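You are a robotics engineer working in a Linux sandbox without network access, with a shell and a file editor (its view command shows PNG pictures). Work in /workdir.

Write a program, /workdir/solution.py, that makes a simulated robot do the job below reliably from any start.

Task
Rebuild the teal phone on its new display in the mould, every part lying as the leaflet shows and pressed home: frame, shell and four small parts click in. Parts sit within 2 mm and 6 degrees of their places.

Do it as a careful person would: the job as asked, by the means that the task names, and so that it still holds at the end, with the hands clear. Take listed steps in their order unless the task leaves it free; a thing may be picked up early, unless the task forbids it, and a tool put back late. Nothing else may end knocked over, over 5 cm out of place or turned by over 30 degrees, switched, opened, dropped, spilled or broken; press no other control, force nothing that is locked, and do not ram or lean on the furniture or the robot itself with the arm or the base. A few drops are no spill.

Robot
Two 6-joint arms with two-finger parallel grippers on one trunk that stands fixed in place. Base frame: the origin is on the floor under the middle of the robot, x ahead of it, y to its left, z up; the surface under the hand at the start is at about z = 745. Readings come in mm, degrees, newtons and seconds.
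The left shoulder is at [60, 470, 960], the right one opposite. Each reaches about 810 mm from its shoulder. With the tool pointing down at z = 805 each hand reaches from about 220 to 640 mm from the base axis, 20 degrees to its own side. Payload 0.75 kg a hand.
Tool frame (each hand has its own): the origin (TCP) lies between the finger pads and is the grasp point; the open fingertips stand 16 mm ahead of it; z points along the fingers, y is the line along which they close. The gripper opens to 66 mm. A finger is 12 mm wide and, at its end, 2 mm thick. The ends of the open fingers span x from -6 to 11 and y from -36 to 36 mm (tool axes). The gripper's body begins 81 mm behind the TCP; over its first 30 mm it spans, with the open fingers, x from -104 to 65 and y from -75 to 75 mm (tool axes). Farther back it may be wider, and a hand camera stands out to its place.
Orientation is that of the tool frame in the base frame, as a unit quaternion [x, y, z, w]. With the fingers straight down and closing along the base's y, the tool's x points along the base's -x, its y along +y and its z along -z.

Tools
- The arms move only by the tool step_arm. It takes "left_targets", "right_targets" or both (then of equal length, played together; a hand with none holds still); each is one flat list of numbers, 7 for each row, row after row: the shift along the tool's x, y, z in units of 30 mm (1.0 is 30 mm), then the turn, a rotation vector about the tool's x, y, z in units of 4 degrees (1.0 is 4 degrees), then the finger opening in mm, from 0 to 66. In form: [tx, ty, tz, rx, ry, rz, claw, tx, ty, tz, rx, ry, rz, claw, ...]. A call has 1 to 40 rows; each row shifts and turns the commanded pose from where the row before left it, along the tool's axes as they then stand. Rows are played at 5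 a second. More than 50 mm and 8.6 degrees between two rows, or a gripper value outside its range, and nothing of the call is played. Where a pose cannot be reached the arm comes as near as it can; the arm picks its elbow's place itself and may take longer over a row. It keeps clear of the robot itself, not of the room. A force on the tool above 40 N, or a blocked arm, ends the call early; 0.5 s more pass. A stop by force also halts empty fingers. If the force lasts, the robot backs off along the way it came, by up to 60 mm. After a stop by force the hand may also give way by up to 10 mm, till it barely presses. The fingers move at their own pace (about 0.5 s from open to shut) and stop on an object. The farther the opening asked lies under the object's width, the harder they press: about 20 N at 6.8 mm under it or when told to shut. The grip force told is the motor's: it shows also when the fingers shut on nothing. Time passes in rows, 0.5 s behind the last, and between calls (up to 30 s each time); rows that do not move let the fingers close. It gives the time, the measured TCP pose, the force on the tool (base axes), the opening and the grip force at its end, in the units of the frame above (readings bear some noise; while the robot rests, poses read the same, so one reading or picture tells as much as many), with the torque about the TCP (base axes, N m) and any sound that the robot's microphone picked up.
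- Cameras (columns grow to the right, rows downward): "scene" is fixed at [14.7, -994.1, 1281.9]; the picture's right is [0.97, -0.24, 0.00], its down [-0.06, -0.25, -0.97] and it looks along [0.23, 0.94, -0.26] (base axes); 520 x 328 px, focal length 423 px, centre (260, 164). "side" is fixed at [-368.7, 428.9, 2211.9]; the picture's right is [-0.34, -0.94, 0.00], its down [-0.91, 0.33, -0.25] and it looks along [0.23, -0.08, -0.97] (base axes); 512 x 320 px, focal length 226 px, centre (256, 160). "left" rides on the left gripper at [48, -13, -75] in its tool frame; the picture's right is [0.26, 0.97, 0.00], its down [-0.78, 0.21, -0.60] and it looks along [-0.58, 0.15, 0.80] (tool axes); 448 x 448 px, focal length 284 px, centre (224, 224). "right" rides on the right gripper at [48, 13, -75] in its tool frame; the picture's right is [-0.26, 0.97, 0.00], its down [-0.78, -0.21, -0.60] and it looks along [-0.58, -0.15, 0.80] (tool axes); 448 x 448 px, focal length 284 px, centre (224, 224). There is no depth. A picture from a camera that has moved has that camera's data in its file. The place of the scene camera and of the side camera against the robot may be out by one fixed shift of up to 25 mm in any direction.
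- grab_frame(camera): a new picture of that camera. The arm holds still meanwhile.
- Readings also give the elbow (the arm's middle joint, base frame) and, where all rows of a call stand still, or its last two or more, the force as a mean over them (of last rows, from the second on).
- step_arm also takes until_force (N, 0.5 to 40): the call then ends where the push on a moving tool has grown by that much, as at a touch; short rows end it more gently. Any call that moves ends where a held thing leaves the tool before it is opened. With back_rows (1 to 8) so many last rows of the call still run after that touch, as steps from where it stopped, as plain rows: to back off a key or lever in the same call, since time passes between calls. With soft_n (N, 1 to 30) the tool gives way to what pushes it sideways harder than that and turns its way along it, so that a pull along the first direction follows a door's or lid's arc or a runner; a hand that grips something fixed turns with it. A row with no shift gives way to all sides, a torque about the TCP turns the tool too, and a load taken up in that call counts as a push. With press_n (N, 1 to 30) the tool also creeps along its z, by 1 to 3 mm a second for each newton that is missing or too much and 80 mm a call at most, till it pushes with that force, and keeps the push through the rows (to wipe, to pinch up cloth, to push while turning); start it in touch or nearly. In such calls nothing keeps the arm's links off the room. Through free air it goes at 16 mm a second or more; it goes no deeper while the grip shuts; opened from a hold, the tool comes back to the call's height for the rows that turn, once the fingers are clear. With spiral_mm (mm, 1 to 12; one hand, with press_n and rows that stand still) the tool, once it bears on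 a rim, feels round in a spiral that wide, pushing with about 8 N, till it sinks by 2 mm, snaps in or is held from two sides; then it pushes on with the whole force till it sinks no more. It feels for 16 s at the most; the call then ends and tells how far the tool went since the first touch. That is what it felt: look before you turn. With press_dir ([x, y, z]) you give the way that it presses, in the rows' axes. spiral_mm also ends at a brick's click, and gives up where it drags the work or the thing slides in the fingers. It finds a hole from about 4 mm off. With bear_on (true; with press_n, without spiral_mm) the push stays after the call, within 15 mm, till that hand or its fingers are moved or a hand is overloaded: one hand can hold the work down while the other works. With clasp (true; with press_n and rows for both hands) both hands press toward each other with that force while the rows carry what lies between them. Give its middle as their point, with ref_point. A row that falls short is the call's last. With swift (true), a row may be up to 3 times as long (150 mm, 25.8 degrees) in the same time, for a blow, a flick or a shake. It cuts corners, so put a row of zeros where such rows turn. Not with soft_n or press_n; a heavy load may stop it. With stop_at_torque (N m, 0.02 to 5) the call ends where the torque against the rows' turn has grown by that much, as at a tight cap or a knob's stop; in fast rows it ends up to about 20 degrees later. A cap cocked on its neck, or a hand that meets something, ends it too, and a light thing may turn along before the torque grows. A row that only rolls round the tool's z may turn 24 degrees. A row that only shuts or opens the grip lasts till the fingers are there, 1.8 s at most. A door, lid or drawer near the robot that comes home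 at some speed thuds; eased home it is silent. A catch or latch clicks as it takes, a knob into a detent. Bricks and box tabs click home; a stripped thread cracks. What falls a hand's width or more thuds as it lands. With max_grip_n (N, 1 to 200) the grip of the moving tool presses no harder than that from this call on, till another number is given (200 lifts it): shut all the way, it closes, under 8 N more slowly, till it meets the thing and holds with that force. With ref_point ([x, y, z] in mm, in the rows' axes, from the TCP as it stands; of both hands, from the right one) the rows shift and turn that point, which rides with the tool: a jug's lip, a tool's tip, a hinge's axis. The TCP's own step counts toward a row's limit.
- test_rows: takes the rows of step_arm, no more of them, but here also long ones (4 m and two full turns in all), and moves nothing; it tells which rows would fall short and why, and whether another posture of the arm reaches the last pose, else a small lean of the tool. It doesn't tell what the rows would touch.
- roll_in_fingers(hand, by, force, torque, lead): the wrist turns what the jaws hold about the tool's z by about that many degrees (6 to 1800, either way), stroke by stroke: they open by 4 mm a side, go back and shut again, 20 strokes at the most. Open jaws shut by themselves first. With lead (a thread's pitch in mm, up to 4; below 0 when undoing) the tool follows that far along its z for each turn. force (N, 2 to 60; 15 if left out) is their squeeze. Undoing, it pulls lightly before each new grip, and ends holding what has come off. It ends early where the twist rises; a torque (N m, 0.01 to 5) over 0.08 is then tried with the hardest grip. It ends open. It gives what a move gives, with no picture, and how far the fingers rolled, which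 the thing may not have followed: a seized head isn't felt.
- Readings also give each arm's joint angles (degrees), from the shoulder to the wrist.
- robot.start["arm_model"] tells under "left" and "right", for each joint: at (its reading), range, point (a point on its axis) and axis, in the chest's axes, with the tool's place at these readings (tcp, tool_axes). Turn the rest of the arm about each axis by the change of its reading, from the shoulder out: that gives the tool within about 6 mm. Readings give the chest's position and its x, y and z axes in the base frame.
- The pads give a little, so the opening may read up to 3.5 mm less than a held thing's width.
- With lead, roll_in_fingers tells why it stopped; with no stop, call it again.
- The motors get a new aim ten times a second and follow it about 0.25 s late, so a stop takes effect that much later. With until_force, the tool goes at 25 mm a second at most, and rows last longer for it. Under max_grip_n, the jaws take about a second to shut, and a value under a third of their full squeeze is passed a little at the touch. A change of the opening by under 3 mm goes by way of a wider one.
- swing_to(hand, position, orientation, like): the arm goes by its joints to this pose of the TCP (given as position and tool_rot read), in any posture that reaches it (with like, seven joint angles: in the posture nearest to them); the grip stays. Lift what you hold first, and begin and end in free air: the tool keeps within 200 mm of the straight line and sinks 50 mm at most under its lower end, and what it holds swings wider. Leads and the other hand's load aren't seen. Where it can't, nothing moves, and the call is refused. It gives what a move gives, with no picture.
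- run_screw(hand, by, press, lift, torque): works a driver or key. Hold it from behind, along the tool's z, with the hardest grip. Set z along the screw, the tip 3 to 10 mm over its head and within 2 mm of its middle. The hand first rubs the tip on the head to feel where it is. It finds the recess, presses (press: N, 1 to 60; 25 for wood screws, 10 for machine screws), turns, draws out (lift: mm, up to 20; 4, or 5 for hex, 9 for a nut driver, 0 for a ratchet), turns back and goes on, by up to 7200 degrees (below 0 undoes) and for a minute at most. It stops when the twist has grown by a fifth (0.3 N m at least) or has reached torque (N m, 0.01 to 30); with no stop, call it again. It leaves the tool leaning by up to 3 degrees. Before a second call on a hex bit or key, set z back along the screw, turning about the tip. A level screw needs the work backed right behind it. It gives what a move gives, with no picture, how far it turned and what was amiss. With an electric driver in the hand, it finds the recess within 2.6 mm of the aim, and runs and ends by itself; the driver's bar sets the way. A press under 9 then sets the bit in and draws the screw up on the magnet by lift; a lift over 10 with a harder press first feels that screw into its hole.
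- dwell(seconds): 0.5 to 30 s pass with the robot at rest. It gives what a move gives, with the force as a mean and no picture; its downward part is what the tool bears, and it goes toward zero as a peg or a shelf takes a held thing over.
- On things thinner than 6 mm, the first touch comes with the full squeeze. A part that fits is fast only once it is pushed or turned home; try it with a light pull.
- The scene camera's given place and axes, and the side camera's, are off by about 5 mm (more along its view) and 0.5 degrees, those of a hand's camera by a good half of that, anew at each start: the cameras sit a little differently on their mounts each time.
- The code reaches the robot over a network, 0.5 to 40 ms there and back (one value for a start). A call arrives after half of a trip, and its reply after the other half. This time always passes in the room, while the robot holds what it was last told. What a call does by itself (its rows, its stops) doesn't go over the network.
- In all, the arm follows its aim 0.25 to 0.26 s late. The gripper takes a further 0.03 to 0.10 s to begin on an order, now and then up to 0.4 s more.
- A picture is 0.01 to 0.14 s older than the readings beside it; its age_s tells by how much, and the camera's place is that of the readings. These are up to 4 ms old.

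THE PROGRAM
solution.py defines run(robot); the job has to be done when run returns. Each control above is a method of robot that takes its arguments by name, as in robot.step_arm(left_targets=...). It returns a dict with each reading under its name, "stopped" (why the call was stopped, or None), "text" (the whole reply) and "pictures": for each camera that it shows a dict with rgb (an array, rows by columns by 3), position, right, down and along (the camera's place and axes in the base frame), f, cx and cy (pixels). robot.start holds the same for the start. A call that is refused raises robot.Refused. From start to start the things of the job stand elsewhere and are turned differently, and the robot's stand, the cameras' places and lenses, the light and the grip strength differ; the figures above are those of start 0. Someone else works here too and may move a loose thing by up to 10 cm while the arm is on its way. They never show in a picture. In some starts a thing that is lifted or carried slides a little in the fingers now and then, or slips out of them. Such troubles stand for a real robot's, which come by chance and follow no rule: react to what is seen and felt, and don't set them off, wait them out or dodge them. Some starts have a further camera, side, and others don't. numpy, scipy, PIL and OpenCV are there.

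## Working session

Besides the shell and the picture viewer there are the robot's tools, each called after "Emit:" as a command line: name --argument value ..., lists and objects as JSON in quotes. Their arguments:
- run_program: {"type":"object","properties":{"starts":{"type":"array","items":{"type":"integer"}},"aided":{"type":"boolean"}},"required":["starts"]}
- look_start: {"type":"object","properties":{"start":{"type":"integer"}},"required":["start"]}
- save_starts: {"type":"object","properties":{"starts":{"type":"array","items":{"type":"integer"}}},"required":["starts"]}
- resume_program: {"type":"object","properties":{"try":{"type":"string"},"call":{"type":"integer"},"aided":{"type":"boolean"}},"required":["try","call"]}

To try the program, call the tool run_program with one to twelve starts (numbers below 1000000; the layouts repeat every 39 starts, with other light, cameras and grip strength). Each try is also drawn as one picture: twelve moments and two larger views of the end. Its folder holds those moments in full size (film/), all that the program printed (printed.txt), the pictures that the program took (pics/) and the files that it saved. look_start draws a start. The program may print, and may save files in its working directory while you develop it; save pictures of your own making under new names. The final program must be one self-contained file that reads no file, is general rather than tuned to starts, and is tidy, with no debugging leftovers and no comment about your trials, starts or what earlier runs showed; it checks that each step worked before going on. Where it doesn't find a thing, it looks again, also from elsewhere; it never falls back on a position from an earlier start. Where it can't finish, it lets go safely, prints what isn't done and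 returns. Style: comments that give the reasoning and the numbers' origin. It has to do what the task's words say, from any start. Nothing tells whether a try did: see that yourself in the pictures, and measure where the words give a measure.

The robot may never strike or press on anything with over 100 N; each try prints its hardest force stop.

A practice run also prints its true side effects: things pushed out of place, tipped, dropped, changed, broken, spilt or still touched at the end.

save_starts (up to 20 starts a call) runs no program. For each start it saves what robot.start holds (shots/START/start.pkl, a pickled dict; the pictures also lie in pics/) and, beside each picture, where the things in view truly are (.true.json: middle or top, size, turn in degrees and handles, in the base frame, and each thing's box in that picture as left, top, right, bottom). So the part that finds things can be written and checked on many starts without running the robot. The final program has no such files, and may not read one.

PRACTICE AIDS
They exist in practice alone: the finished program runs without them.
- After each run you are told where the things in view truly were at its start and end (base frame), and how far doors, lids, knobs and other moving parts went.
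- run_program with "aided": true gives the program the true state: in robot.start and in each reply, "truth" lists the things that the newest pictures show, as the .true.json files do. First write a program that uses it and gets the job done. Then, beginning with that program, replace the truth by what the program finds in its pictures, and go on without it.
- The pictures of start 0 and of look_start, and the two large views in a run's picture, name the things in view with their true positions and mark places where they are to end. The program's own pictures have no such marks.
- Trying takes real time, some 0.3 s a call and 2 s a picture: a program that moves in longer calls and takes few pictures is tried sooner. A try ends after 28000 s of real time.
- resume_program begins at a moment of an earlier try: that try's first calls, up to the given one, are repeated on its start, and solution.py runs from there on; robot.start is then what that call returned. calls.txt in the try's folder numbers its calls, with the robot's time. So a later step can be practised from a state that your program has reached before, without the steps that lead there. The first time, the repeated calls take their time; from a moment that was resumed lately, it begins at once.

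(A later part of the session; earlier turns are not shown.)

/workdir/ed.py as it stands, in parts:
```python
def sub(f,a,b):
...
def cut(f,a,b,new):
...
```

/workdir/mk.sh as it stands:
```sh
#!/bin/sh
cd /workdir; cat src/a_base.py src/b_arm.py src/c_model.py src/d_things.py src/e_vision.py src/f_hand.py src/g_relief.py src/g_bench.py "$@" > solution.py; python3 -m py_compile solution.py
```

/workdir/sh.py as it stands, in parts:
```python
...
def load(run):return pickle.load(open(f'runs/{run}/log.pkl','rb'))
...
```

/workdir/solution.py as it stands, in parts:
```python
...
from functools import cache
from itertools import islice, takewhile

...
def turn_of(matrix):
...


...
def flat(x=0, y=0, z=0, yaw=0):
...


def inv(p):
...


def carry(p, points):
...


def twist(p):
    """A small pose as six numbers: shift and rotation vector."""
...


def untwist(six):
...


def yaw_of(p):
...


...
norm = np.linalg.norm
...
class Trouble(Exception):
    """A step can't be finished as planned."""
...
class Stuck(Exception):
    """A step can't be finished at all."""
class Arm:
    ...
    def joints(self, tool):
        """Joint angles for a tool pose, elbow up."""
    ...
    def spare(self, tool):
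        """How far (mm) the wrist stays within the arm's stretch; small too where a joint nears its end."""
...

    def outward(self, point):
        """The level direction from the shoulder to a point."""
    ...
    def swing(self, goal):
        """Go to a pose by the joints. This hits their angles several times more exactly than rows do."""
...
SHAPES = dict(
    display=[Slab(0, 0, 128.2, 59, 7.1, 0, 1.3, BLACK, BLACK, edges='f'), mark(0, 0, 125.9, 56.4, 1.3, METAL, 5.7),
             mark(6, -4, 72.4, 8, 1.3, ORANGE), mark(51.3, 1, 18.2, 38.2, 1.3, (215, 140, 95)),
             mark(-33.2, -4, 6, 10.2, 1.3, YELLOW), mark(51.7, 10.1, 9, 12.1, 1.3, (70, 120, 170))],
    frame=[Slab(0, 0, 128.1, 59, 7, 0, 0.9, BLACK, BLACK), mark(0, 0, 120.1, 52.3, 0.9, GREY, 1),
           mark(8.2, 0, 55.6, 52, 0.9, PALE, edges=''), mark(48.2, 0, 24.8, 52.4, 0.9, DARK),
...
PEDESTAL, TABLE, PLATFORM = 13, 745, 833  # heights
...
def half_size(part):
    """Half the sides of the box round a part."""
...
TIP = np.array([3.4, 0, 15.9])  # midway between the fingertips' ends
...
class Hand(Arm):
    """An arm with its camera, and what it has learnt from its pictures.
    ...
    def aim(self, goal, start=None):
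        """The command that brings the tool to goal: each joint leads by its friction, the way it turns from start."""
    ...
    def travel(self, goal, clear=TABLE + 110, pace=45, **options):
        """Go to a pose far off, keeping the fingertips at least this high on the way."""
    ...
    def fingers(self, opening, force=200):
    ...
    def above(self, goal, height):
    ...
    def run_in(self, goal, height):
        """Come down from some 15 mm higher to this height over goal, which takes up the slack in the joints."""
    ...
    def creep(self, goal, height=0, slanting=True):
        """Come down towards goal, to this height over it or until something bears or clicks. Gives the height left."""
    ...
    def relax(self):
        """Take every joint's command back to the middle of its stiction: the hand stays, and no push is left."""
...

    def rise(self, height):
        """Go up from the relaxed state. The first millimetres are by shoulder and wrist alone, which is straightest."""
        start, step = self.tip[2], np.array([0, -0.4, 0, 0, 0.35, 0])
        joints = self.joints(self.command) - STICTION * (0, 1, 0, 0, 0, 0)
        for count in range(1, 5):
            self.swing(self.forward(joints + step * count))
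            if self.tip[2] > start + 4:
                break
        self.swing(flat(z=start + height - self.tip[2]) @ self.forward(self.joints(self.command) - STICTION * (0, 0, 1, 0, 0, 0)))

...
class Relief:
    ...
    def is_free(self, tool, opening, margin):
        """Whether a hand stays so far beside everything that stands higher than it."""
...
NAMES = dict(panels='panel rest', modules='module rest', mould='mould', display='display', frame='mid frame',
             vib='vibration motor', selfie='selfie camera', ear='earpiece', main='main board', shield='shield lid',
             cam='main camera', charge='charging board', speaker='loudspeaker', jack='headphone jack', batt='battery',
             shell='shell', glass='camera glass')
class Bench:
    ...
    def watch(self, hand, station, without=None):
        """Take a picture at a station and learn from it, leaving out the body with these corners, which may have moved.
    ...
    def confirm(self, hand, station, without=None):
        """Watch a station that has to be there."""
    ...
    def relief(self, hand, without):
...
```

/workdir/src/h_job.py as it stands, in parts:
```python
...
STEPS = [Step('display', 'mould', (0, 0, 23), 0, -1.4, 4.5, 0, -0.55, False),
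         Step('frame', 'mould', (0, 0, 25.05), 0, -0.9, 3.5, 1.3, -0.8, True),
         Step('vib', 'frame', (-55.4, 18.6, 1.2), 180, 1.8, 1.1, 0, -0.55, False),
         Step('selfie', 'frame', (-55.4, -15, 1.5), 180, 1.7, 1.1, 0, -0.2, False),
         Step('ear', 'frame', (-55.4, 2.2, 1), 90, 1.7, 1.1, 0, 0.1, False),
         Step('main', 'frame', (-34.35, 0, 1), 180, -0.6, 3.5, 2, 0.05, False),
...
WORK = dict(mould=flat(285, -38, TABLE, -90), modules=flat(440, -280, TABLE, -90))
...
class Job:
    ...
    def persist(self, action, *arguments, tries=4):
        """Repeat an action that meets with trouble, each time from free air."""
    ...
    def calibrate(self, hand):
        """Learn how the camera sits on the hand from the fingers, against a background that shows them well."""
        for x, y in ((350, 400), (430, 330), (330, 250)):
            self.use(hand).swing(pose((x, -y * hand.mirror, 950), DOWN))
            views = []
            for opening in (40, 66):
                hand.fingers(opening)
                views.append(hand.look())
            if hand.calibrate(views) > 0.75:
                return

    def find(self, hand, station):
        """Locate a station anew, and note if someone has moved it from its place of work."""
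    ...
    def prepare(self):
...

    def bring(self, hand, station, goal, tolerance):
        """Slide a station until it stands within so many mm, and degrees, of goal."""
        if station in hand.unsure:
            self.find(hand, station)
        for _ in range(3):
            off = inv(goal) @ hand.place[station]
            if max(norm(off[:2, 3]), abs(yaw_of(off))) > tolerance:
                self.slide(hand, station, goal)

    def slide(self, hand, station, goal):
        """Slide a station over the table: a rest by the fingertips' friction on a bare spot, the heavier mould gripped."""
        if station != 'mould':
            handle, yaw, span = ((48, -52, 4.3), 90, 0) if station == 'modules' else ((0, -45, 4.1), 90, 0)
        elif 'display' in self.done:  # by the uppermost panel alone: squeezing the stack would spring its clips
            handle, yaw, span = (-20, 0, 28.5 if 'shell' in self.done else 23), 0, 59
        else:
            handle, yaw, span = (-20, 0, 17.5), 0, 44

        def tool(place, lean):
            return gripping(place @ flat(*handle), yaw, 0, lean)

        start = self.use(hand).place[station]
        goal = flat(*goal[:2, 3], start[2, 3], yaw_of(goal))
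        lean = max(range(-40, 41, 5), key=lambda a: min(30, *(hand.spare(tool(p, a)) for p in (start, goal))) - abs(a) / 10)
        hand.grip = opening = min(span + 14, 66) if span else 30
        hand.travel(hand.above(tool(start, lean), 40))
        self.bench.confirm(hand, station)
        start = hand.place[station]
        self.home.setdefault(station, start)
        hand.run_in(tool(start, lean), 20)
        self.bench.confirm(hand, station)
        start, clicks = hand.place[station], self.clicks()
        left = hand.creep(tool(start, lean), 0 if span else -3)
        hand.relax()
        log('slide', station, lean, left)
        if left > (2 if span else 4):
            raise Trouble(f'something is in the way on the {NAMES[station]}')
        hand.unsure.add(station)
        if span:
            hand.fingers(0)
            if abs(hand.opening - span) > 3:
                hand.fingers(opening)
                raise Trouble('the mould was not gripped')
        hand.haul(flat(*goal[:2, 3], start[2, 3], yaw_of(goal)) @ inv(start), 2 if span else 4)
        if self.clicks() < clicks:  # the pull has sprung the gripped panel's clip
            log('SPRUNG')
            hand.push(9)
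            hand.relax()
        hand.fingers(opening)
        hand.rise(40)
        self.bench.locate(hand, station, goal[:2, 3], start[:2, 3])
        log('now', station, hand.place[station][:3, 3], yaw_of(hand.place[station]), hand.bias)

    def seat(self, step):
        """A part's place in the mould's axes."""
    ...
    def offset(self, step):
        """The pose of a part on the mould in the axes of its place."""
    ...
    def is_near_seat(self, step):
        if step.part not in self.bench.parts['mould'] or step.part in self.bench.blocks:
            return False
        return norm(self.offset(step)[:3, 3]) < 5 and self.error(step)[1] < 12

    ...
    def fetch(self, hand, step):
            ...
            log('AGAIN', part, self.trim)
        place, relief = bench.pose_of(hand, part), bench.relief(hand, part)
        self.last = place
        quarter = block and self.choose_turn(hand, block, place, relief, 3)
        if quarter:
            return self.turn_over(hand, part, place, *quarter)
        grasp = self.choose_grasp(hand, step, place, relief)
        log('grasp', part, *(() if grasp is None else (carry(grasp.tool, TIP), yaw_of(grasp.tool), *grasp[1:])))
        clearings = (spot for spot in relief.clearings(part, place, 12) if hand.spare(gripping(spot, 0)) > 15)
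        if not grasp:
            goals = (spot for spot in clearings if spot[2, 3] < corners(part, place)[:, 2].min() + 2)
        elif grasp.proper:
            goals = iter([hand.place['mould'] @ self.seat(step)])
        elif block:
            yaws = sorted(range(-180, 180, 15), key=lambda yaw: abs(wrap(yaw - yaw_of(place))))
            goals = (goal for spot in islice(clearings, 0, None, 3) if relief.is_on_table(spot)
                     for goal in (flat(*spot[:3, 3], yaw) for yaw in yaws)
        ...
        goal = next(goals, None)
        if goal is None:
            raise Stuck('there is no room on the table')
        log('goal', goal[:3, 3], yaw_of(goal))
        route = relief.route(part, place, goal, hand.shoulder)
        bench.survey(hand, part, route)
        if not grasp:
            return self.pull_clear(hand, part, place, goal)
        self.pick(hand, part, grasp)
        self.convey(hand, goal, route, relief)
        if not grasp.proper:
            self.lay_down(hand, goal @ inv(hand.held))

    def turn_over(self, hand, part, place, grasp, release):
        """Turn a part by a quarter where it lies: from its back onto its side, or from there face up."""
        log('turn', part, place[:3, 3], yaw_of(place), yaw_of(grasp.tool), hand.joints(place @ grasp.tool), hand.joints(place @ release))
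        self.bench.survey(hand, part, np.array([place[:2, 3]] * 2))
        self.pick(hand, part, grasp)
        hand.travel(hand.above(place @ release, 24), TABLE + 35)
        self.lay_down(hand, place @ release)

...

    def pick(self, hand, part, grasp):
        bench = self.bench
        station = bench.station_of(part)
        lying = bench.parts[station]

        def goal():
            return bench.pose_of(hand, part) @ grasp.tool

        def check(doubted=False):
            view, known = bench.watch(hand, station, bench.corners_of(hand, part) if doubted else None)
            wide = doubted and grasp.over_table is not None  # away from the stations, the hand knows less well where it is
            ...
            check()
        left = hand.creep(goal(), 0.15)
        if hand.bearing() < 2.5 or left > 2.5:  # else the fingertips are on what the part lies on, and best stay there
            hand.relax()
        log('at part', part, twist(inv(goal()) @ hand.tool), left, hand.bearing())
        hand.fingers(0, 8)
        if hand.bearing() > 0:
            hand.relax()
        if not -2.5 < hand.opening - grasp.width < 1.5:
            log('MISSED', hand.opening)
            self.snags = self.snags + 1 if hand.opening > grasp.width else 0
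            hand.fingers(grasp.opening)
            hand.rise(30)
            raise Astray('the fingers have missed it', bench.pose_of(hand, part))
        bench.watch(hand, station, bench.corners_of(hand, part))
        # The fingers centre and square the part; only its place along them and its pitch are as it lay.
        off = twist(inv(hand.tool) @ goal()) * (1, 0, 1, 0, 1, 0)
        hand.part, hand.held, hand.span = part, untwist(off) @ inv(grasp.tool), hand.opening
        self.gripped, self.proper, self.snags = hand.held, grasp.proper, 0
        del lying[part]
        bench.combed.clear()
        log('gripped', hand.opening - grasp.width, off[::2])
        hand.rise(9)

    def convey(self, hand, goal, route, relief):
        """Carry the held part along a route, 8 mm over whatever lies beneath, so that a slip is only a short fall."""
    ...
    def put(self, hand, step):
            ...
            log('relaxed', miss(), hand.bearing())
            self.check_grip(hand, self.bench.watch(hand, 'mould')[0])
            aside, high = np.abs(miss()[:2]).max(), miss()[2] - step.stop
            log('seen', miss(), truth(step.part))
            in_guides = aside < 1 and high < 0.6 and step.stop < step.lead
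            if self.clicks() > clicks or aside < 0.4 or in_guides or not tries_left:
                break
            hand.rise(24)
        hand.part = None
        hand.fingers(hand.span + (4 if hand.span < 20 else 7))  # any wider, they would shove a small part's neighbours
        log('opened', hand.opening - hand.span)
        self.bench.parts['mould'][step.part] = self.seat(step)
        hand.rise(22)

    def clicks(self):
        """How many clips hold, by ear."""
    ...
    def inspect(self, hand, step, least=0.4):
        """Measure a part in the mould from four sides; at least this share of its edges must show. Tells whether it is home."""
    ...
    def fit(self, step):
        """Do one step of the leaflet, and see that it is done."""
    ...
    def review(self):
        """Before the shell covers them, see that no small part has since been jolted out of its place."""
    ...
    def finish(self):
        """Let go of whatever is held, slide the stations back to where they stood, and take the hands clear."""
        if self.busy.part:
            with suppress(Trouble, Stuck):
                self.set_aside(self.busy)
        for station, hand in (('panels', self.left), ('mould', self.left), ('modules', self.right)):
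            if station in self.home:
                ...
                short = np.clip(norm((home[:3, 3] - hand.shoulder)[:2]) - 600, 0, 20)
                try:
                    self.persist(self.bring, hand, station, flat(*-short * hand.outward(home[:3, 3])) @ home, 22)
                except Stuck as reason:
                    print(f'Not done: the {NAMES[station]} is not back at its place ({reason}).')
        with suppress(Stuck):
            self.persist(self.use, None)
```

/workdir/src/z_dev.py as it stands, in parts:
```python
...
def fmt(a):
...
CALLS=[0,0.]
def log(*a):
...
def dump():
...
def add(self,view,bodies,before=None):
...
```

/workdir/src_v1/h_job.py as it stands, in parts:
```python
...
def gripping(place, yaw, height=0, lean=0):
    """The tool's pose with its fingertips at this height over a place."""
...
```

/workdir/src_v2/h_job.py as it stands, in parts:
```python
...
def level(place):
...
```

View /workdir/runs/037_start116/film.png

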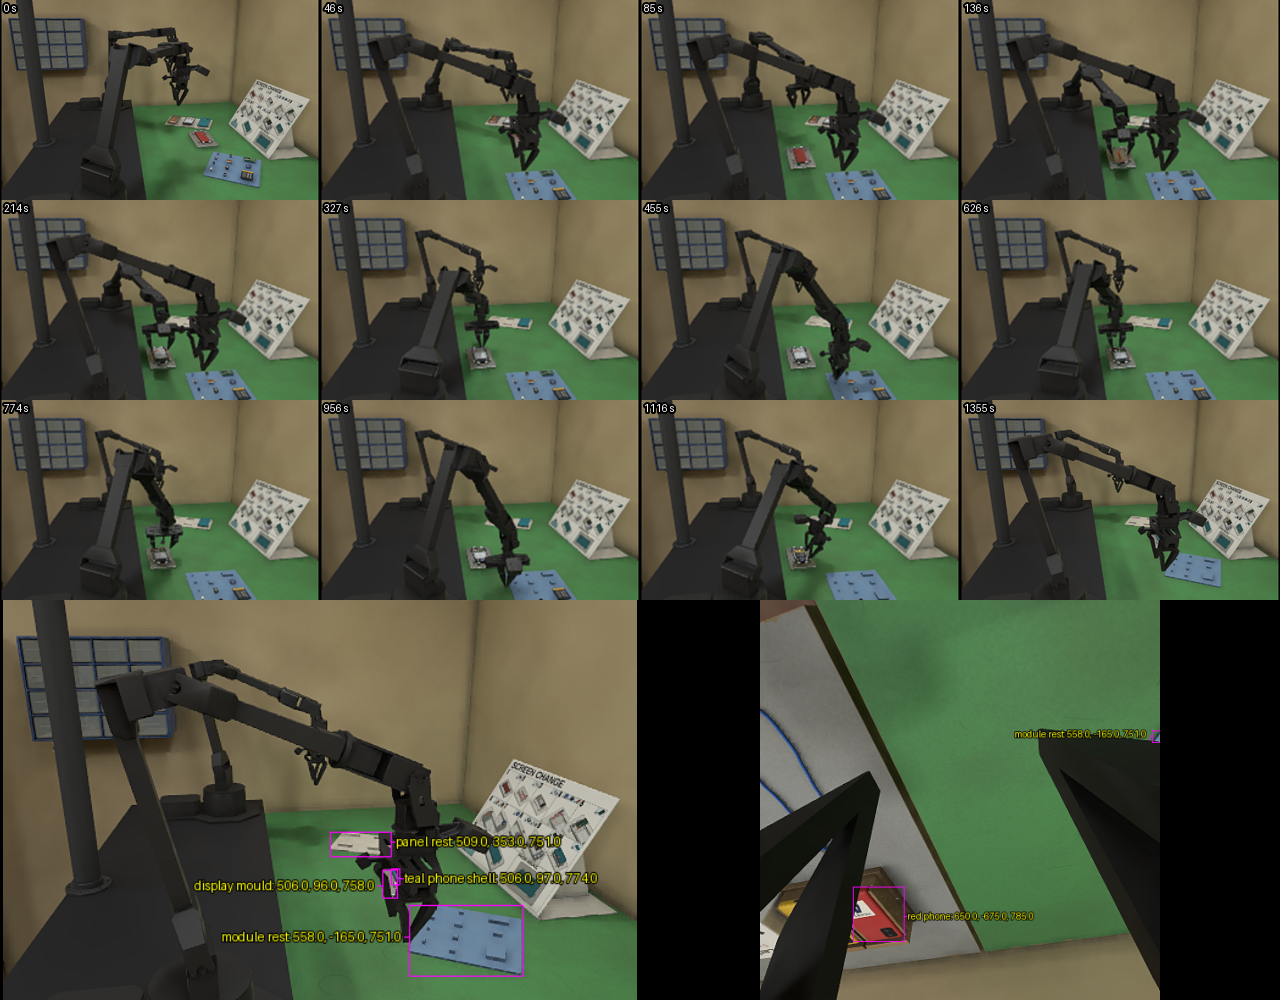

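```bash
cd /workdir && cp -r src src_v10 && cat > e10.py <<'E'
from ed import *
sub('f_hand','''    def rise(self, height):''','''    def plough(self, goal):
        """Go to a pose against a drag. This winds the arm up, so each short step makes up for what the last one lacked."""
        start, lead = self.tool, np.zeros(3)
        change = twist(inv(start) @ goal)
        count = int(norm(change[:3]) / 10) + 3
        for k in range(1, count + 9):
            tool = start @ untwist(min(k / count, 1) * change)
            self.swing(flat(*lead) @ self.aim(tool))
            miss = carry(tool, TIP) - self.tip
            lead += 0.6 * miss
            log('  plough', k, count, miss, lead, self.force, turn_of(self.tool @ inv(tool)))
            if norm(lead) > 60 or k >= count and miss @ (carry(goal, TIP) - carry(start, TIP)) < 0.1 * norm(change[:3]) * count:
                break
        self.relax()

    def rise(self, height):''')
cut('h_job','    def bring(self, hand, station, goal, tolerance):','        def tool(place, lean):','''    def bring(self, hand, station, goal, tolerance):
        """Slide a station until it stands within so many mm, and degrees, of goal. Gives how far off it stays."""
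        for tries_left in range(4, -1, -1):
            if station in hand.unsure:
                self.find(hand, station)
            off = inv(goal) @ hand.place[station]
            error = max(norm(off[:2, 3]), abs(yaw_of(off)))
            if error < tolerance or not tries_left:
                return error
            if station == 'mould' and self.done:
                self.shove(off)
            else:
                self.slide(hand, station, goal)

    def shove(self, off):
        """Push the mould, which stands so in its goal's axes, along one of these. It goes sideways near the robot.

        The open fingers push on its base: a pull on the phone would spring the clips."""
        axis = max((0, 1) if off[1, 3] < 0 else (1, 0), key=lambda k: min(abs(off[k, 3]), 8))
        back = np.sign(off[axis, 3]) * np.eye(2)[axis]
        motion, edge = inv(off) @ flat(*off[:2, 3] * (back == 0), off[2, 3]), back * SHAPES['mould'][0].plan[2:4] / 2

        def tools(hand, yaw, lean):  # the fingers' flanks meet the base when their tips' middle is 7 mm from it
            return [gripping(place @ flat(*edge + gap * back), yaw, 6, lean)
                    for place, gap in ((hand.place['mould'], 16), (hand.place['mould'] @ motion, 7))]

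        def merit(plan):
            hand, (start, end) = plan[0], tools(*plan)
            free = reliefs[hand].is_free(start, 66, 2)
            return min(hand.spare(start), hand.spare(end), 30) - abs(plan[2]) / 5 if free else 0

        reliefs = {hand: self.bench.relief(hand, None) for hand in (self.left, self.right)}
        plan = max(product(reliefs, (90 * axis, 90 * axis + 180), range(-20, 21, 5)), key=merit)
        if merit(plan) < 5:
            log('NO SHOVE', off[:2, 3])
            return
        hand = self.use(plan[0])
        if 'mould' in hand.unsure:
            self.find(hand, 'mould')
        hand.grip = 66
        hand.travel(flat(z=50) @ tools(*plan)[0])
        self.bench.watch(hand, 'mould')
        start, end = tools(*plan)
        hand.run_in(start, 14)
        left = hand.creep(start)
        log('shove', hand.side, plan[1:], merit(plan), off[:2, 3], yaw_of(off), left)
        for either in reliefs:
            either.unsure.add('mould')
        if left > 2:
            raise Trouble('something is in the way beside the mould')
        hand.plough(end)
        hand.rise(50)
        for either in reliefs:
            either.place['mould'] = either.place['mould'] @ motion

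    def slide(self, hand, station, goal):
        """Slide a station over the table: a rest by the fingertips' friction on a bare spot, the heavier mould by its pad."""
        handle, yaw, span = dict(modules=((48, -52, 4.3), 90, 0), panels=((0, -45, 4.1), 90, 0),
                                 mould=((-20, 0, 17.5), 0, 44))[station]

''')
sub('a_base','import islice, takewhile','import islice, product, takewhile')
sub('h_job',"min(span + 14, 66) if span else 30","span + 14 if span else 30")
sub('h_job',"        start, clicks = hand.place[station], self.clicks()\n","        start = hand.place[station]\n")
cut('h_job',"        if self.clicks() < clicks:  # the pull","        hand.fingers(opening)\n        hand.rise(40)","")
sub('h_job','''                try:
                    self.persist(self.bring, hand, station, flat(*-short * hand.outward(home[:3, 3])) @ home, 22)
                except Stuck as reason:
                    print(f'Not done: the {NAMES[station]} is not back at its place ({reason}).')
''','''                with suppress(Stuck):
                    if self.persist(self.bring, hand, station, flat(*-short * hand.outward(home[:3, 3])) @ home, 22) < 30:
                        continue
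                print(f'Not done: the {NAMES[station]} is not back at its place.')
''')
# toppled part
sub('h_job','''        if not -2.5 < hand.opening - grasp.width < 1.5:
''','''        narrow = hand.opening < grasp.width - 1.8  # the pads give by up to 1.5 mm
        toppled = narrow and max(SHAPES[part][0].z1 - 1, 2.5) < hand.opening < 2 * half_size(part)[2] + 0.7
        if narrow and not toppled or hand.opening > grasp.width + 1.5:
''')
sub('h_job',"hand.held, grasp.proper, 0\n","hand.held, grasp.proper and not toppled, 0\n")
sub('h_job','''        log('gripped', hand.opening - grasp.width, off[::2])
        hand.rise(9)
''','''        log('gripped', hand.opening - grasp.width, off[::2])
''')
sub('h_job','''    def pick(self, hand, part, grasp):
''','''    def pick(self, hand, part, grasp):
        """Close the fingers on a part. If they stop at its thickness, not its width, it has toppled onto its side."""
''')
sub('h_job','''        self.pick(hand, part, grasp)
        self.convey(''','''        self.pick(hand, part, grasp)
        hand.rise(9)
        self.convey(''')
sub('h_job','''        self.pick(hand, part, grasp)
        hand.travel(''','''        self.pick(hand, part, grasp)
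        hand.rise(9)
        hand.travel(''')
sub('h_job','''        hand.part = None
        hand.fingers(hand.span + (4''','''        self.let_go(hand, step)

    def let_go(self, hand, step):
        hand.part = None
        hand.fingers(hand.span + (4''')
sub('h_job','''        clearings = (spot for spot in relief.clearings(part, place, 12) if''','''        if part == 'charge' and grasp and self.is_near_seat(step) and self.offset(step)[2, 3] < 0.6 and self.misses % 4:
            return self.straighten(hand, step, grasp)
        clearings = (spot for spot in relief.clearings(part, place, 12) if''')
sub('h_job','''    def turn_over(self''','''    def straighten(self, hand, step, grasp):
        """Turn a board back that has been shoved against its pins. It jams on them, so lifting it would lift the phone."""
        self.pick(hand, step.part, grasp)
        hand.plough(hand.place['mould'] @ self.seat(step) @ inv(level(hand.tool @ hand.held)) @ hand.tool)
        self.let_go(hand, step)

    def turn_over(self''')
sub('h_job',"self.error(step)[1] < 12","self.error(step)[1] < 15")
E
python3 e10.py && cat > x17.py <<'E'
def run(robot):
  try:
    J=Job(robot);S={s.part:s for s in STEPS};STEPS[:]=[S[p] for p in('display','frame','charge','speaker')]
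    try:
        J.prepare()
        for step in STEPS:J.fit(step);log('DONE',step.part)
        hand=J.right
        for k in range(3):
            goal=lambda:gripping(hand.place['mould']@J.seat(S['jack']),0,1.6)
            hand.grip=66;hand.travel(hand.above(goal(),28),TABLE+45);J.bench.confirm(hand,'mould');hand.fingers(6)
            hand.run_in(goal(),14);J.bench.confirm(hand,'mould');hand.creep(goal(),-1);hand.relax();hand.fingers(17+2*k);hand.rise(22)
            J.inspect(hand,S['charge'])
            if J.error(S['charge'])[1]>6:break
        log('REVIEW');t=CALLS[1];_use=Job.use
        def use(self,hand):
            if CALLS[1]>t+330 and hand and not getattr(self,'over',0):self.over=1;raise Stuck('test time')
            return _use(self,hand)
        Job.use=use
        J.review()
    except Stuck as e:log('STUCK',repr(e))
    J.over=1;log('FINISH');J.finish();log('FINISHED',J.clicks(),len(J.done))
  except (Trouble,Stuck) as e:log('STUCK',repr(e))
  except Exception:
    import traceback;log('CRASH',traceback.format_exc())
  finally:dump()
E
./mk.sh src/h_job.py src/z_dev.py x17.py && python3 chk.py && cat > t_off2.py <<'E'
import pickle,glob,os
from solution import *
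import solution as S
S.log=lambda *a:print(*[fmt(x) for x in a])
st=pickle.load(open(sorted(glob.glob('shots/*/start.pkl'))[0],'rb'))
class R:start=st
class Done(Exception):pass
J=Job(R())
def trav(self,goal,*a,**k):
    print('  ',self.side,np.round(carry(goal,TIP)),np.round(goal[:3,0],2),np.round(goal[:3,2],2),np.round(self.joints(goal)));raise Done
Hand.travel=trav;Job.use=lambda s,h:h
for p,g in(((285,-38,-87),(510,105,-90)),((268,-50,-87),(510,155,-90)),((285,105,-90),(510,105,-90)),((268,100,-90),(545,105,-90)),((262,155,-92),(510,155,-90)),((350,20,-70),(285,-38,-90)),((285,20,-90),(285,-38,-90)),((500,80,-90),(510,105,-90))):
    for h in(J.left,J.right):h.place=dict(mould=flat(p[0],p[1],745,p[2]),**({'modules':WORK['modules'].copy()} if h is J.right else {'panels':flat(500,340,745,-90)}))
    print(p,g)
    try:J.shove(inv(flat(g[0],g[1],745,g[2]))@J.left.place['mould'])
    except Done:pass
E
python3 t_off2.py
```

```text
attrs {'CORNER', '_replace', 'SIZE', '__dict__'}
unused ['save', 'restore', 'run', 'HANDS']
(285, -38, -87) (510, 105, -90)
   right [ 290. -142.  801.] [-0.05  1.   -0.  ] [ 0. -0. -1.] [ 55.  23. 108.   0.  49. 142.]
(268, -50, -87) (510, 155, -90)
   right [ 273. -154.  801.] [-0.05  1.   -0.  ] [ 0. -0. -1.] [ 56.  20. 113.  -0.  47. 143.]
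(285, 105, -90) (510, 105, -90)
   left [216. 105. 801.] [-0.97  0.    0.26] [-0.26  0.   -0.97] [-59.  28. 102. -15.  59. -51.]
(268, 100, -90) (545, 105, -90)
NO SHOVE [5.00 -277.0]
(262, 155, -92) (510, 155, -90)
NO SHOVE [-0.00 -248.0]
(350, 20, -70) (285, -38, -90)
   left [415.  44. 801.] [-0.94 -0.34 -0.  ] [ 0.  0. -1.] [-50.  50.  57.   0.  73. -70.]
(285, 20, -90) (285, -38, -90)
   left [285. 124. 801.] [-0.  1. -0.] [ 0. -0. -1.] [-57.  25. 104.  -0.  51.  33.]
(500, 80, -90) (510, 105, -90)
NO SHOVE [25.0 -10.0]
```

```bash
cd /workdir && cat > e11.py <<'E'
from ed import *
sub('f_hand',"def plough(self, goal):","def plough(self, goal, tolerance):")
sub('f_hand',"        change = twist(inv(start) @ goal)\n        count = int(norm(change[:3]) / 10) + 3\n","        change, way = twist(inv(start) @ goal), carry(goal, TIP) - self.tip\n        count = int(norm(way) / 10) + 3\n")
sub('f_hand',"miss @ (carry(goal, TIP) - carry(start, TIP)) < 0.1 * norm(change[:3]) * count:","miss @ way < tolerance * norm(way):")
sub('h_job',"hand.plough(end)","hand.plough(end, 2)")
sub('h_job',"hand.held)) @ hand.tool)","hand.held)) @ hand.tool, 0.3)")
sub('h_job','''        motion, edge = inv(off) @ flat(*off[:2, 3] * (back == 0), off[2, 3]), back * SHAPES['mould'][0].plan[2:4] / 2
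''','''        most = abs(off[axis, 3]) * np.where(back, 1, 0.2)  # a fifth aside, its middle still stays between the fingers' tracks
        motion = inv(off) @ flat(*off[:2, 3] - np.clip(off[:2, 3], -most, most), off[2, 3])
        edge = back * SHAPES['mould'][0].plan[2:4] / 2
''')
E
python3 e11.py; ./mk.sh src/h_job.py src/z_dev.py x17.py && python3 chk.py && sed -i 's/((285,105,-90),(510/((300,105,-90),(510/; s/((268,100,-90),(545/((310,100,-90),(545/' t_off2.py && python3 t_off2.py | head -8
```

```text
attrs {'__dict__', '_replace', 'CORNER', 'SIZE'}
unused ['save', 'restore', 'run', 'HANDS']
(285, -38, -87) (510, 105, -90)
   right [ 290. -142.  801.] [-0.05  1.   -0.  ] [ 0. -0. -1.] [ 55.  23. 108.   0.  49. 142.]
(268, -50, -87) (510, 155, -90)
   right [ 273. -154.  801.] [-0.05  0.99  0.09] [-0.    0.09 -1.  ] [ 54.  18. 116.   5.  42. 137.]
(300, 105, -90) (510, 105, -90)
   left [231. 105. 801.] [-1.    0.    0.09] [-0.09  0.   -1.  ] [-62.  25. 104.  -6.  53. -59.]
(310, 100, -90) (545, 105, -90)
   left [241. 100. 801.] [-1.  0. -0.] [ 0.  0. -1.] [-64.  25. 104.   0.  51. -64.]
```

Emit:
run_program --starts '[36,26,35,29]' --aided true

```text
start 36: the program ran to its end; ended at 830 s after 811 calls; force stops 2, the hardest at 43 N; side effects: none; picture: runs/038_start36/film.png
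truly, at the start (base frame, mm): small display middle [473.0, 365.0, 759.0], turned -100.0 degrees; earpiece middle [391.0, -117.0, 760.0], turned -76.0 degrees; selfie camera middle [402.0, -162.0, 760.0], turned -76.0 degrees; vibration motor middle [379.0, -73.0, 760.0], turned -76.0 degrees; main board middle [510.0, -45.0, 759.0], turned -76.0 degrees; charging board middle [524.0, -99.0, 760.0], turned -76.0 degrees; headphone jack middle [415.0, -212.0, 760.0], turned -76.0 degrees; slim battery middle [543.0, -171.0, 760.0], turned -76.0 degrees; mid frame middle [562.0, 349.0, 760.0], turned -100.0 degrees; main camera middle [433.0, -59.0, 760.0], turned -76.0 degrees; shield lid middle [446.0, -109.0, 759.0], turned -76.0 degrees; loudspeaker middle [460.0, -161.0, 760.0], turned -76.0 degrees; teal phone shell middle [650.0, 333.0, 762.0], turned -100.0 degrees; camera glass middle [473.0, -212.0, 759.0], turned -76.0 degrees; panel rest middle [562.0, 349.0, 751.0], turned -100.0 degrees; display mould middle [560.0, 105.0, 758.0], turned -90.0 degrees
truly, at the end (base frame, mm): small display middle [542.0, 113.0, 768.0], turned -93.0 degrees; main board middle [527.0, -58.0, 759.0], turned -81.0 degrees; charging board middle [541.0, 65.0, 772.0], turned -98.0 degrees; slim battery middle [547.0, -186.0, 760.0], turned -81.0 degrees; mid frame middle [542.0, 113.0, 771.0], turned -93.0 degrees; shield lid middle [457.0, -115.0, 759.0], turned -81.0 degrees; loudspeaker middle [521.0, 65.0, 773.0], turned -93.0 degrees; teal phone shell middle [650.0, 333.0, 762.0], turned -100.0 degrees; panel rest middle [562.0, 349.0, 751.0], turned -100.0 degrees; module rest middle [483.0, -137.0, 751.0], turned -81.0 degrees; display mould middle [542.0,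 113.0, 758.0], turned -93.0 degrees
The display is home, 0.3 mm and 0.0 degrees off.
The mid frame is home, 0.7 mm and 0.0 degrees off.
Trouble with the charging board: it has slipped out of the fingers.
The charging board lies face up at 462, -241, 748.
The charging board is home, 0.0 mm and 0.1 degrees off.
The loudspeaker is home, 0.0 mm and 0.1 degrees off.
The charging board may have left its place.
The charging board is not home yet.
The charging board is not home yet.
The charging board is not home yet.
The charging board is home, 0.9 mm and 4.4 degrees off.
Trouble: stopped (left hand): the force on the tool passed its limit at 43 N (the readings are from after the stop); the commanded pose is now the measured one.
Trouble: stopped (left hand): the force on the tool passed its limit at 40 N (the readings are from after the stop); the commanded pose is now the measured one.

start 26: the program ran to its end; ended at 791 s after 764 calls; force stops 3, the hardest at 40 N; side effects: none; picture: runs/038_start26/film.png
truly, at the start (base frame, mm): small display middle [418.0, 362.0, 759.0], turned -67.0 degrees; earpiece middle [415.0, -91.0, 760.0], turned -68.0 degrees; selfie camera middle [432.0, -134.0, 760.0], turned -68.0 degrees; vibration motor middle [398.0, -49.0, 760.0], turned -68.0 degrees; main board middle [524.0, -4.0, 759.0], turned -68.0 degrees; charging board middle [545.0, -56.0, 760.0], turned -68.0 degrees; slim battery middle [573.0, -124.0, 760.0], turned -68.0 degrees; mid frame middle [500.0, 397.0, 760.0], turned -67.0 degrees; main camera middle [450.0, -28.0, 760.0], turned -68.0 degrees; shield lid middle [469.0, -76.0, 759.0], turned -68.0 degrees; loudspeaker middle [490.0, -126.0, 760.0], turned -68.0 degrees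; teal phone shell middle [583.0, 433.0, 762.0], turned -67.0 degrees; camera glass middle [509.0, -174.0, 759.0], turned -68.0 degrees; panel rest middle [500.0, 397.0, 751.0], turned -67.0 degrees; module rest middle [499.0, -92.0, 751.0], turned -68.0 degrees; display mould middle [610.0, 155.0, 758.0], turned -90.0 degrees
truly, at the end (base frame, mm): small display middle [594.0, 158.0, 768.0], turned -92.0 degrees; main board middle [555.0, -27.0, 759.0], turned -80.0 degrees; charging board middle [593.0, 109.0, 772.0], turned -96.0 degrees; slim battery middle [576.0, -155.0, 760.0], turned -80.0 degrees; mid frame middle [594.0, 158.0, 771.0], turned -92.0 degrees; shield lid middle [485.0, -85.0, 759.0], turned -80.0 degrees; loudspeaker middle [574.0, 110.0, 773.0], turned -92.0 degrees; teal phone shell middle [583.0, 433.0, 762.0], turned -67.0 degrees; panel rest middle [500.0, 397.0, 751.0], turned -67.0 degrees; display mould middle [595.0, 158.0, 758.0], turned -92.0 degrees; module rest middle [511.0, -107.0, 751.0], turned -80.0 degrees
Trouble with the display: it has slipped out of the fingers.
The display lies face up at 291, -20, 771.
The display is home, 0.3 mm and 0.0 degrees off.
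Trouble with the mid frame: it has slipped out of the fingers.
The mid frame lies face up at 288, 21, 771.
The mid frame is home, 0.2 mm and 0.0 degrees off.
The charging board is home, 0.3 mm and 2.0 degrees off.
The loudspeaker is home, 0.1 mm and 0.0 degrees off.
Trouble: stopped (left hand): the force on the tool passed its limit at 40 N (the readings are from after the stop); the commanded pose is now the measured one.
Trouble: stopped (left hand): the force on the tool passed its limit at 40 N (the readings are from after the stop); the commanded pose is now the measured one.
Trouble: stopped (left hand): the force on the tool passed its limit at 40 N (the readings are from after the stop); the commanded pose is now the measured one.

start 35: the program ran to its end; ended at 931 s after 997 calls; force stops 2, the hardest at 40 N; side effects: none; picture: runs/038_start35/film.png
truly, at the start (base frame, mm): small display middle [465.0, 351.0, 759.0], turned -94.0 degrees; earpiece middle [429.0, -131.0, 760.0], turned -103.0 degrees; selfie camera middle [418.0, -176.0, 760.0], turned -103.0 degrees; vibration motor middle [439.0, -86.0, 760.0], turned -103.0 degrees; main board middle [568.0, -122.0, 759.0], turned -103.0 degrees; charging board middle [556.0, -177.0, 760.0], turned -103.0 degrees; headphone jack middle [407.0, -227.0, 760.0], turned -103.0 degrees; slim battery middle [539.0, -249.0, 760.0], turned -103.0 degrees; mid frame middle [555.0, 345.0, 760.0], turned -94.0 degrees; main camera middle [494.0, -99.0, 760.0], turned -103.0 degrees; shield lid middle [482.0, -150.0, 759.0], turned -103.0 degrees; loudspeaker middle [470.0, -202.0, 760.0], turned -103.0 degrees; teal phone shell middle [645.0, 339.0, 762.0], turned -94.0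 degrees; camera glass middle [458.0, -253.0, 759.0], turned -103.0 degrees; display mould middle [510.0, 105.0, 758.0], turned -90.0 degrees; module rest middle [498.0, -180.0, 751.0], turned -103.0 degrees
truly, at the end (base frame, mm): small display middle [509.0, 102.0, 768.0], turned -95.0 degrees; main board middle [569.0, -125.0, 759.0], turned -103.0 degrees; charging board middle [505.0, 54.0, 772.0], turned -110.0 degrees; headphone jack middle [408.0, -231.0, 760.0], turned -103.0 degrees; slim battery middle [541.0, -252.0, 760.0], turned -103.0 degrees; mid frame middle [509.0, 102.0, 771.0], turned -95.0 degrees; shield lid middle [483.0, -153.0, 759.0], turned -103.0 degrees; loudspeaker middle [486.0, 55.0, 773.0], turned -95.0 degrees; teal phone shell middle [645.0, 339.0, 762.0], turned -94.0 degrees; panel rest middle [555.0, 345.0, 751.0], turned -94.0 degrees; module rest middle [499.0, -184.0, 751.0], turned -103.0 degrees; display mould middle [510.0, 102.0, 758.0], turned -95.0 degrees; red phone middle [650.0, -675.0, 785.0], turned -90.0 degrees
The display is home, 0.7 mm and 0.1 degrees off.
The mid frame is home, 0.2 mm and 0.0 degrees off.
The charging board is home, 0.5 mm and 1.8 degrees off.
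The loudspeaker is home, 0.2 mm and 0.2 degrees off.
The charging board may have left its place.
A clip sprang open; now 1 of 2 hold.
A clip sprang open; now 1 of 2 hold.
A clip sprang open; now 1 of 2 hold.
A clip sprang open; now 1 of 2 hold.
A clip sprang open; now 1 of 2 hold.
A clip sprang open; now 1 of 2 hold.
A clip sprang open; now 1 of 2 hold.
Trouble: stopped (left hand): the force on the tool passed its limit at 40 N (the readings are from after the stop); the commanded pose is now the measured one.
Trouble: stopped (left hand): the force on the tool passed its limit at 40 N (the readings are from after the stop); the commanded pose is now the measured one.

start 29: the program ran to its end; ended at 662 s after 684 calls; force stops 2, the hardest at 40 N; side effects: none; picture: runs/038_start29/film.png
truly, at the start (base frame, mm): small display middle [343.0, 434.0, 759.0], turned -106.0 degrees; earpiece middle [393.0, -98.0, 760.0], turned -76.0 degrees; selfie camera middle [405.0, -143.0, 760.0], turned -76.0 degrees; vibration motor middle [382.0, -54.0, 760.0], turned -76.0 degrees; main board middle [513.0, -26.0, 759.0], turned -76.0 degrees; charging board middle [527.0, -80.0, 760.0], turned -76.0 degrees; headphone jack middle [418.0, -193.0, 760.0], turned -76.0 degrees; slim battery middle [545.0, -152.0, 760.0], turned -76.0 degrees; mid frame middle [429.0, 409.0, 760.0], turned -106.0 degrees; main camera middle [436.0, -40.0, 760.0], turned -76.0 degrees; shield lid middle [449.0, -90.0, 759.0], turned -76.0 degrees; loudspeaker middle [462.0, -142.0, 760.0], turned -76.0 degrees; teal phone shell middle [516.0, 384.0, 762.0], turned -106.0 degrees; module rest middle [477.0, -110.0, 751.0], turned -76.0 degrees; display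 mould middle [510.0, 155.0, 758.0], turned -90.0 degrees; panel rest middle [429.0, 409.0, 751.0], turned -106.0 degrees
truly, at the end (base frame, mm): small display middle [511.0, 151.0, 768.0], turned -91.0 degrees; main board middle [526.0, -35.0, 759.0], turned -79.0 degrees; charging board middle [511.0, 102.0, 772.0], turned -95.0 degrees; slim battery middle [551.0, -162.0, 760.0], turned -79.0 degrees; mid frame middle [511.0, 151.0, 771.0], turned -91.0 degrees; shield lid middle [458.0, -95.0, 759.0], turned -79.0 degrees; loudspeaker middle [491.0, 102.0, 773.0], turned -91.0 degrees; teal phone shell middle [516.0, 384.0, 762.0], turned -106.0 degrees; panel rest middle [429.0, 409.0, 751.0], turned -106.0 degrees; display mould middle [511.0, 151.0, 758.0], turned -91.0 degrees; module rest middle [485.0, -117.0, 751.0], turned -79.0 degrees; red phone middle [650.0, -625.0, 785.0], turned -90.0 degrees
The display is home, 0.6 mm and 0.0 degrees off.
The mid frame is home, 0.2 mm and 0.0 degrees off.
The charging board is home, 0.5 mm and 0.3 degrees off.
The loudspeaker is home, 0.3 mm and 0.2 degrees off.
Trouble: stopped (left hand): the force on the tool passed its limit at 40 N (the readings are from after the stop); the commanded pose is now the measured one.
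Trouble: stopped (left hand): the force on the tool passed its limit at 40 N (the readings are from after the stop); the commanded pose is now the measured one.
```

```bash
cd /workdir && ls && ls src && wc -l src/* && cat mk.sh lg.sh
```

```text
__pycache__
al.py
an2.py
an3.py
an4.py
an5.py
an6.py
an7.py
an8.py
an9.py
arm0.py
avg.py
ba.py
ba1.py
carry.py
chk.py
cl.py
col.py
cr.py
dev.py
df.py
e1.py
e10.py
e11.py
e2.py
e3.py
e4.py
e5.py
e6.py
e7.py
e8.py
e9.py
ed.py
final.py
final_v1.py
fing.pkl
fing.py
fing2.py
geo.py
head.txt
ins.py
kin.py
lf.py
lg.sh
lm.py
mk.sh
mm.py
mont.py
ms.py
nu.py
o2.py
o3.py
od.py
ortho.py
ph.py
pics
pl.py
plot.py
pp.py
pq.py
r18.npy
reg.py
reg.txt
room.py
runs
se.out
se.py
sf.py
sh.py
shots
sl.py
sn.py
solution.py
src
src_v1
src_v10
src_v2
src_v3
src_v4
src_v5
src_v6
src_v7
src_v8
src_v9
st.py
st0.py
start0
t.py
t1.py
t2.py
t3.py
t_cal.py
t_joint.py
t_off.py
t_off2.py
t_search.py
tab.py
tj.py
tr.py
v
x1.py
x10.py
x11.py
x12.py
x13.py
x14.py
x15.py
x16.py
x17.py
x2.py
x3.py
x4.py
x5.py
x6.py
x7.py
x8.py
x9.py
a_base.py
b_arm.py
c_model.py
d_things.py
e_vision.py
f_hand.py
g_bench.py
g_relief.py
h_job.py
i_run.py
old_b_arm.txt
z_dev.py
    67 src/a_base.py
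   137 src/b_arm.py
    72 src/c_model.py
   121 src/d_things.py
   246 src/e_vision.py
   259 src/f_hand.py
   218 src/g_bench.py
   216 src/g_relief.py
   722 src/h_job.py
    17 src/i_run.py
   105 src/old_b_arm.txt
    73 src/z_dev.py
  2253 total
#!/bin/sh
cd /workdir; cat src/a_base.py src/b_arm.py src/c_model.py src/d_things.py src/e_vision.py src/f_hand.py src/g_relief.py src/g_bench.py "$@" > solution.py; python3 -m py_compile solution.py
#!/bin/sh
# lg.sh RUN pattern
grep -E "$2" runs/$1/log.txt | sed -E 's/^([0-9]+) [0-9]+s /\1 /; s/(\.[0-9])[0-9]/\1/g; s/the right tool went since the first touch//; s/\] None/]/' | cut -c1-${3:-130}
```

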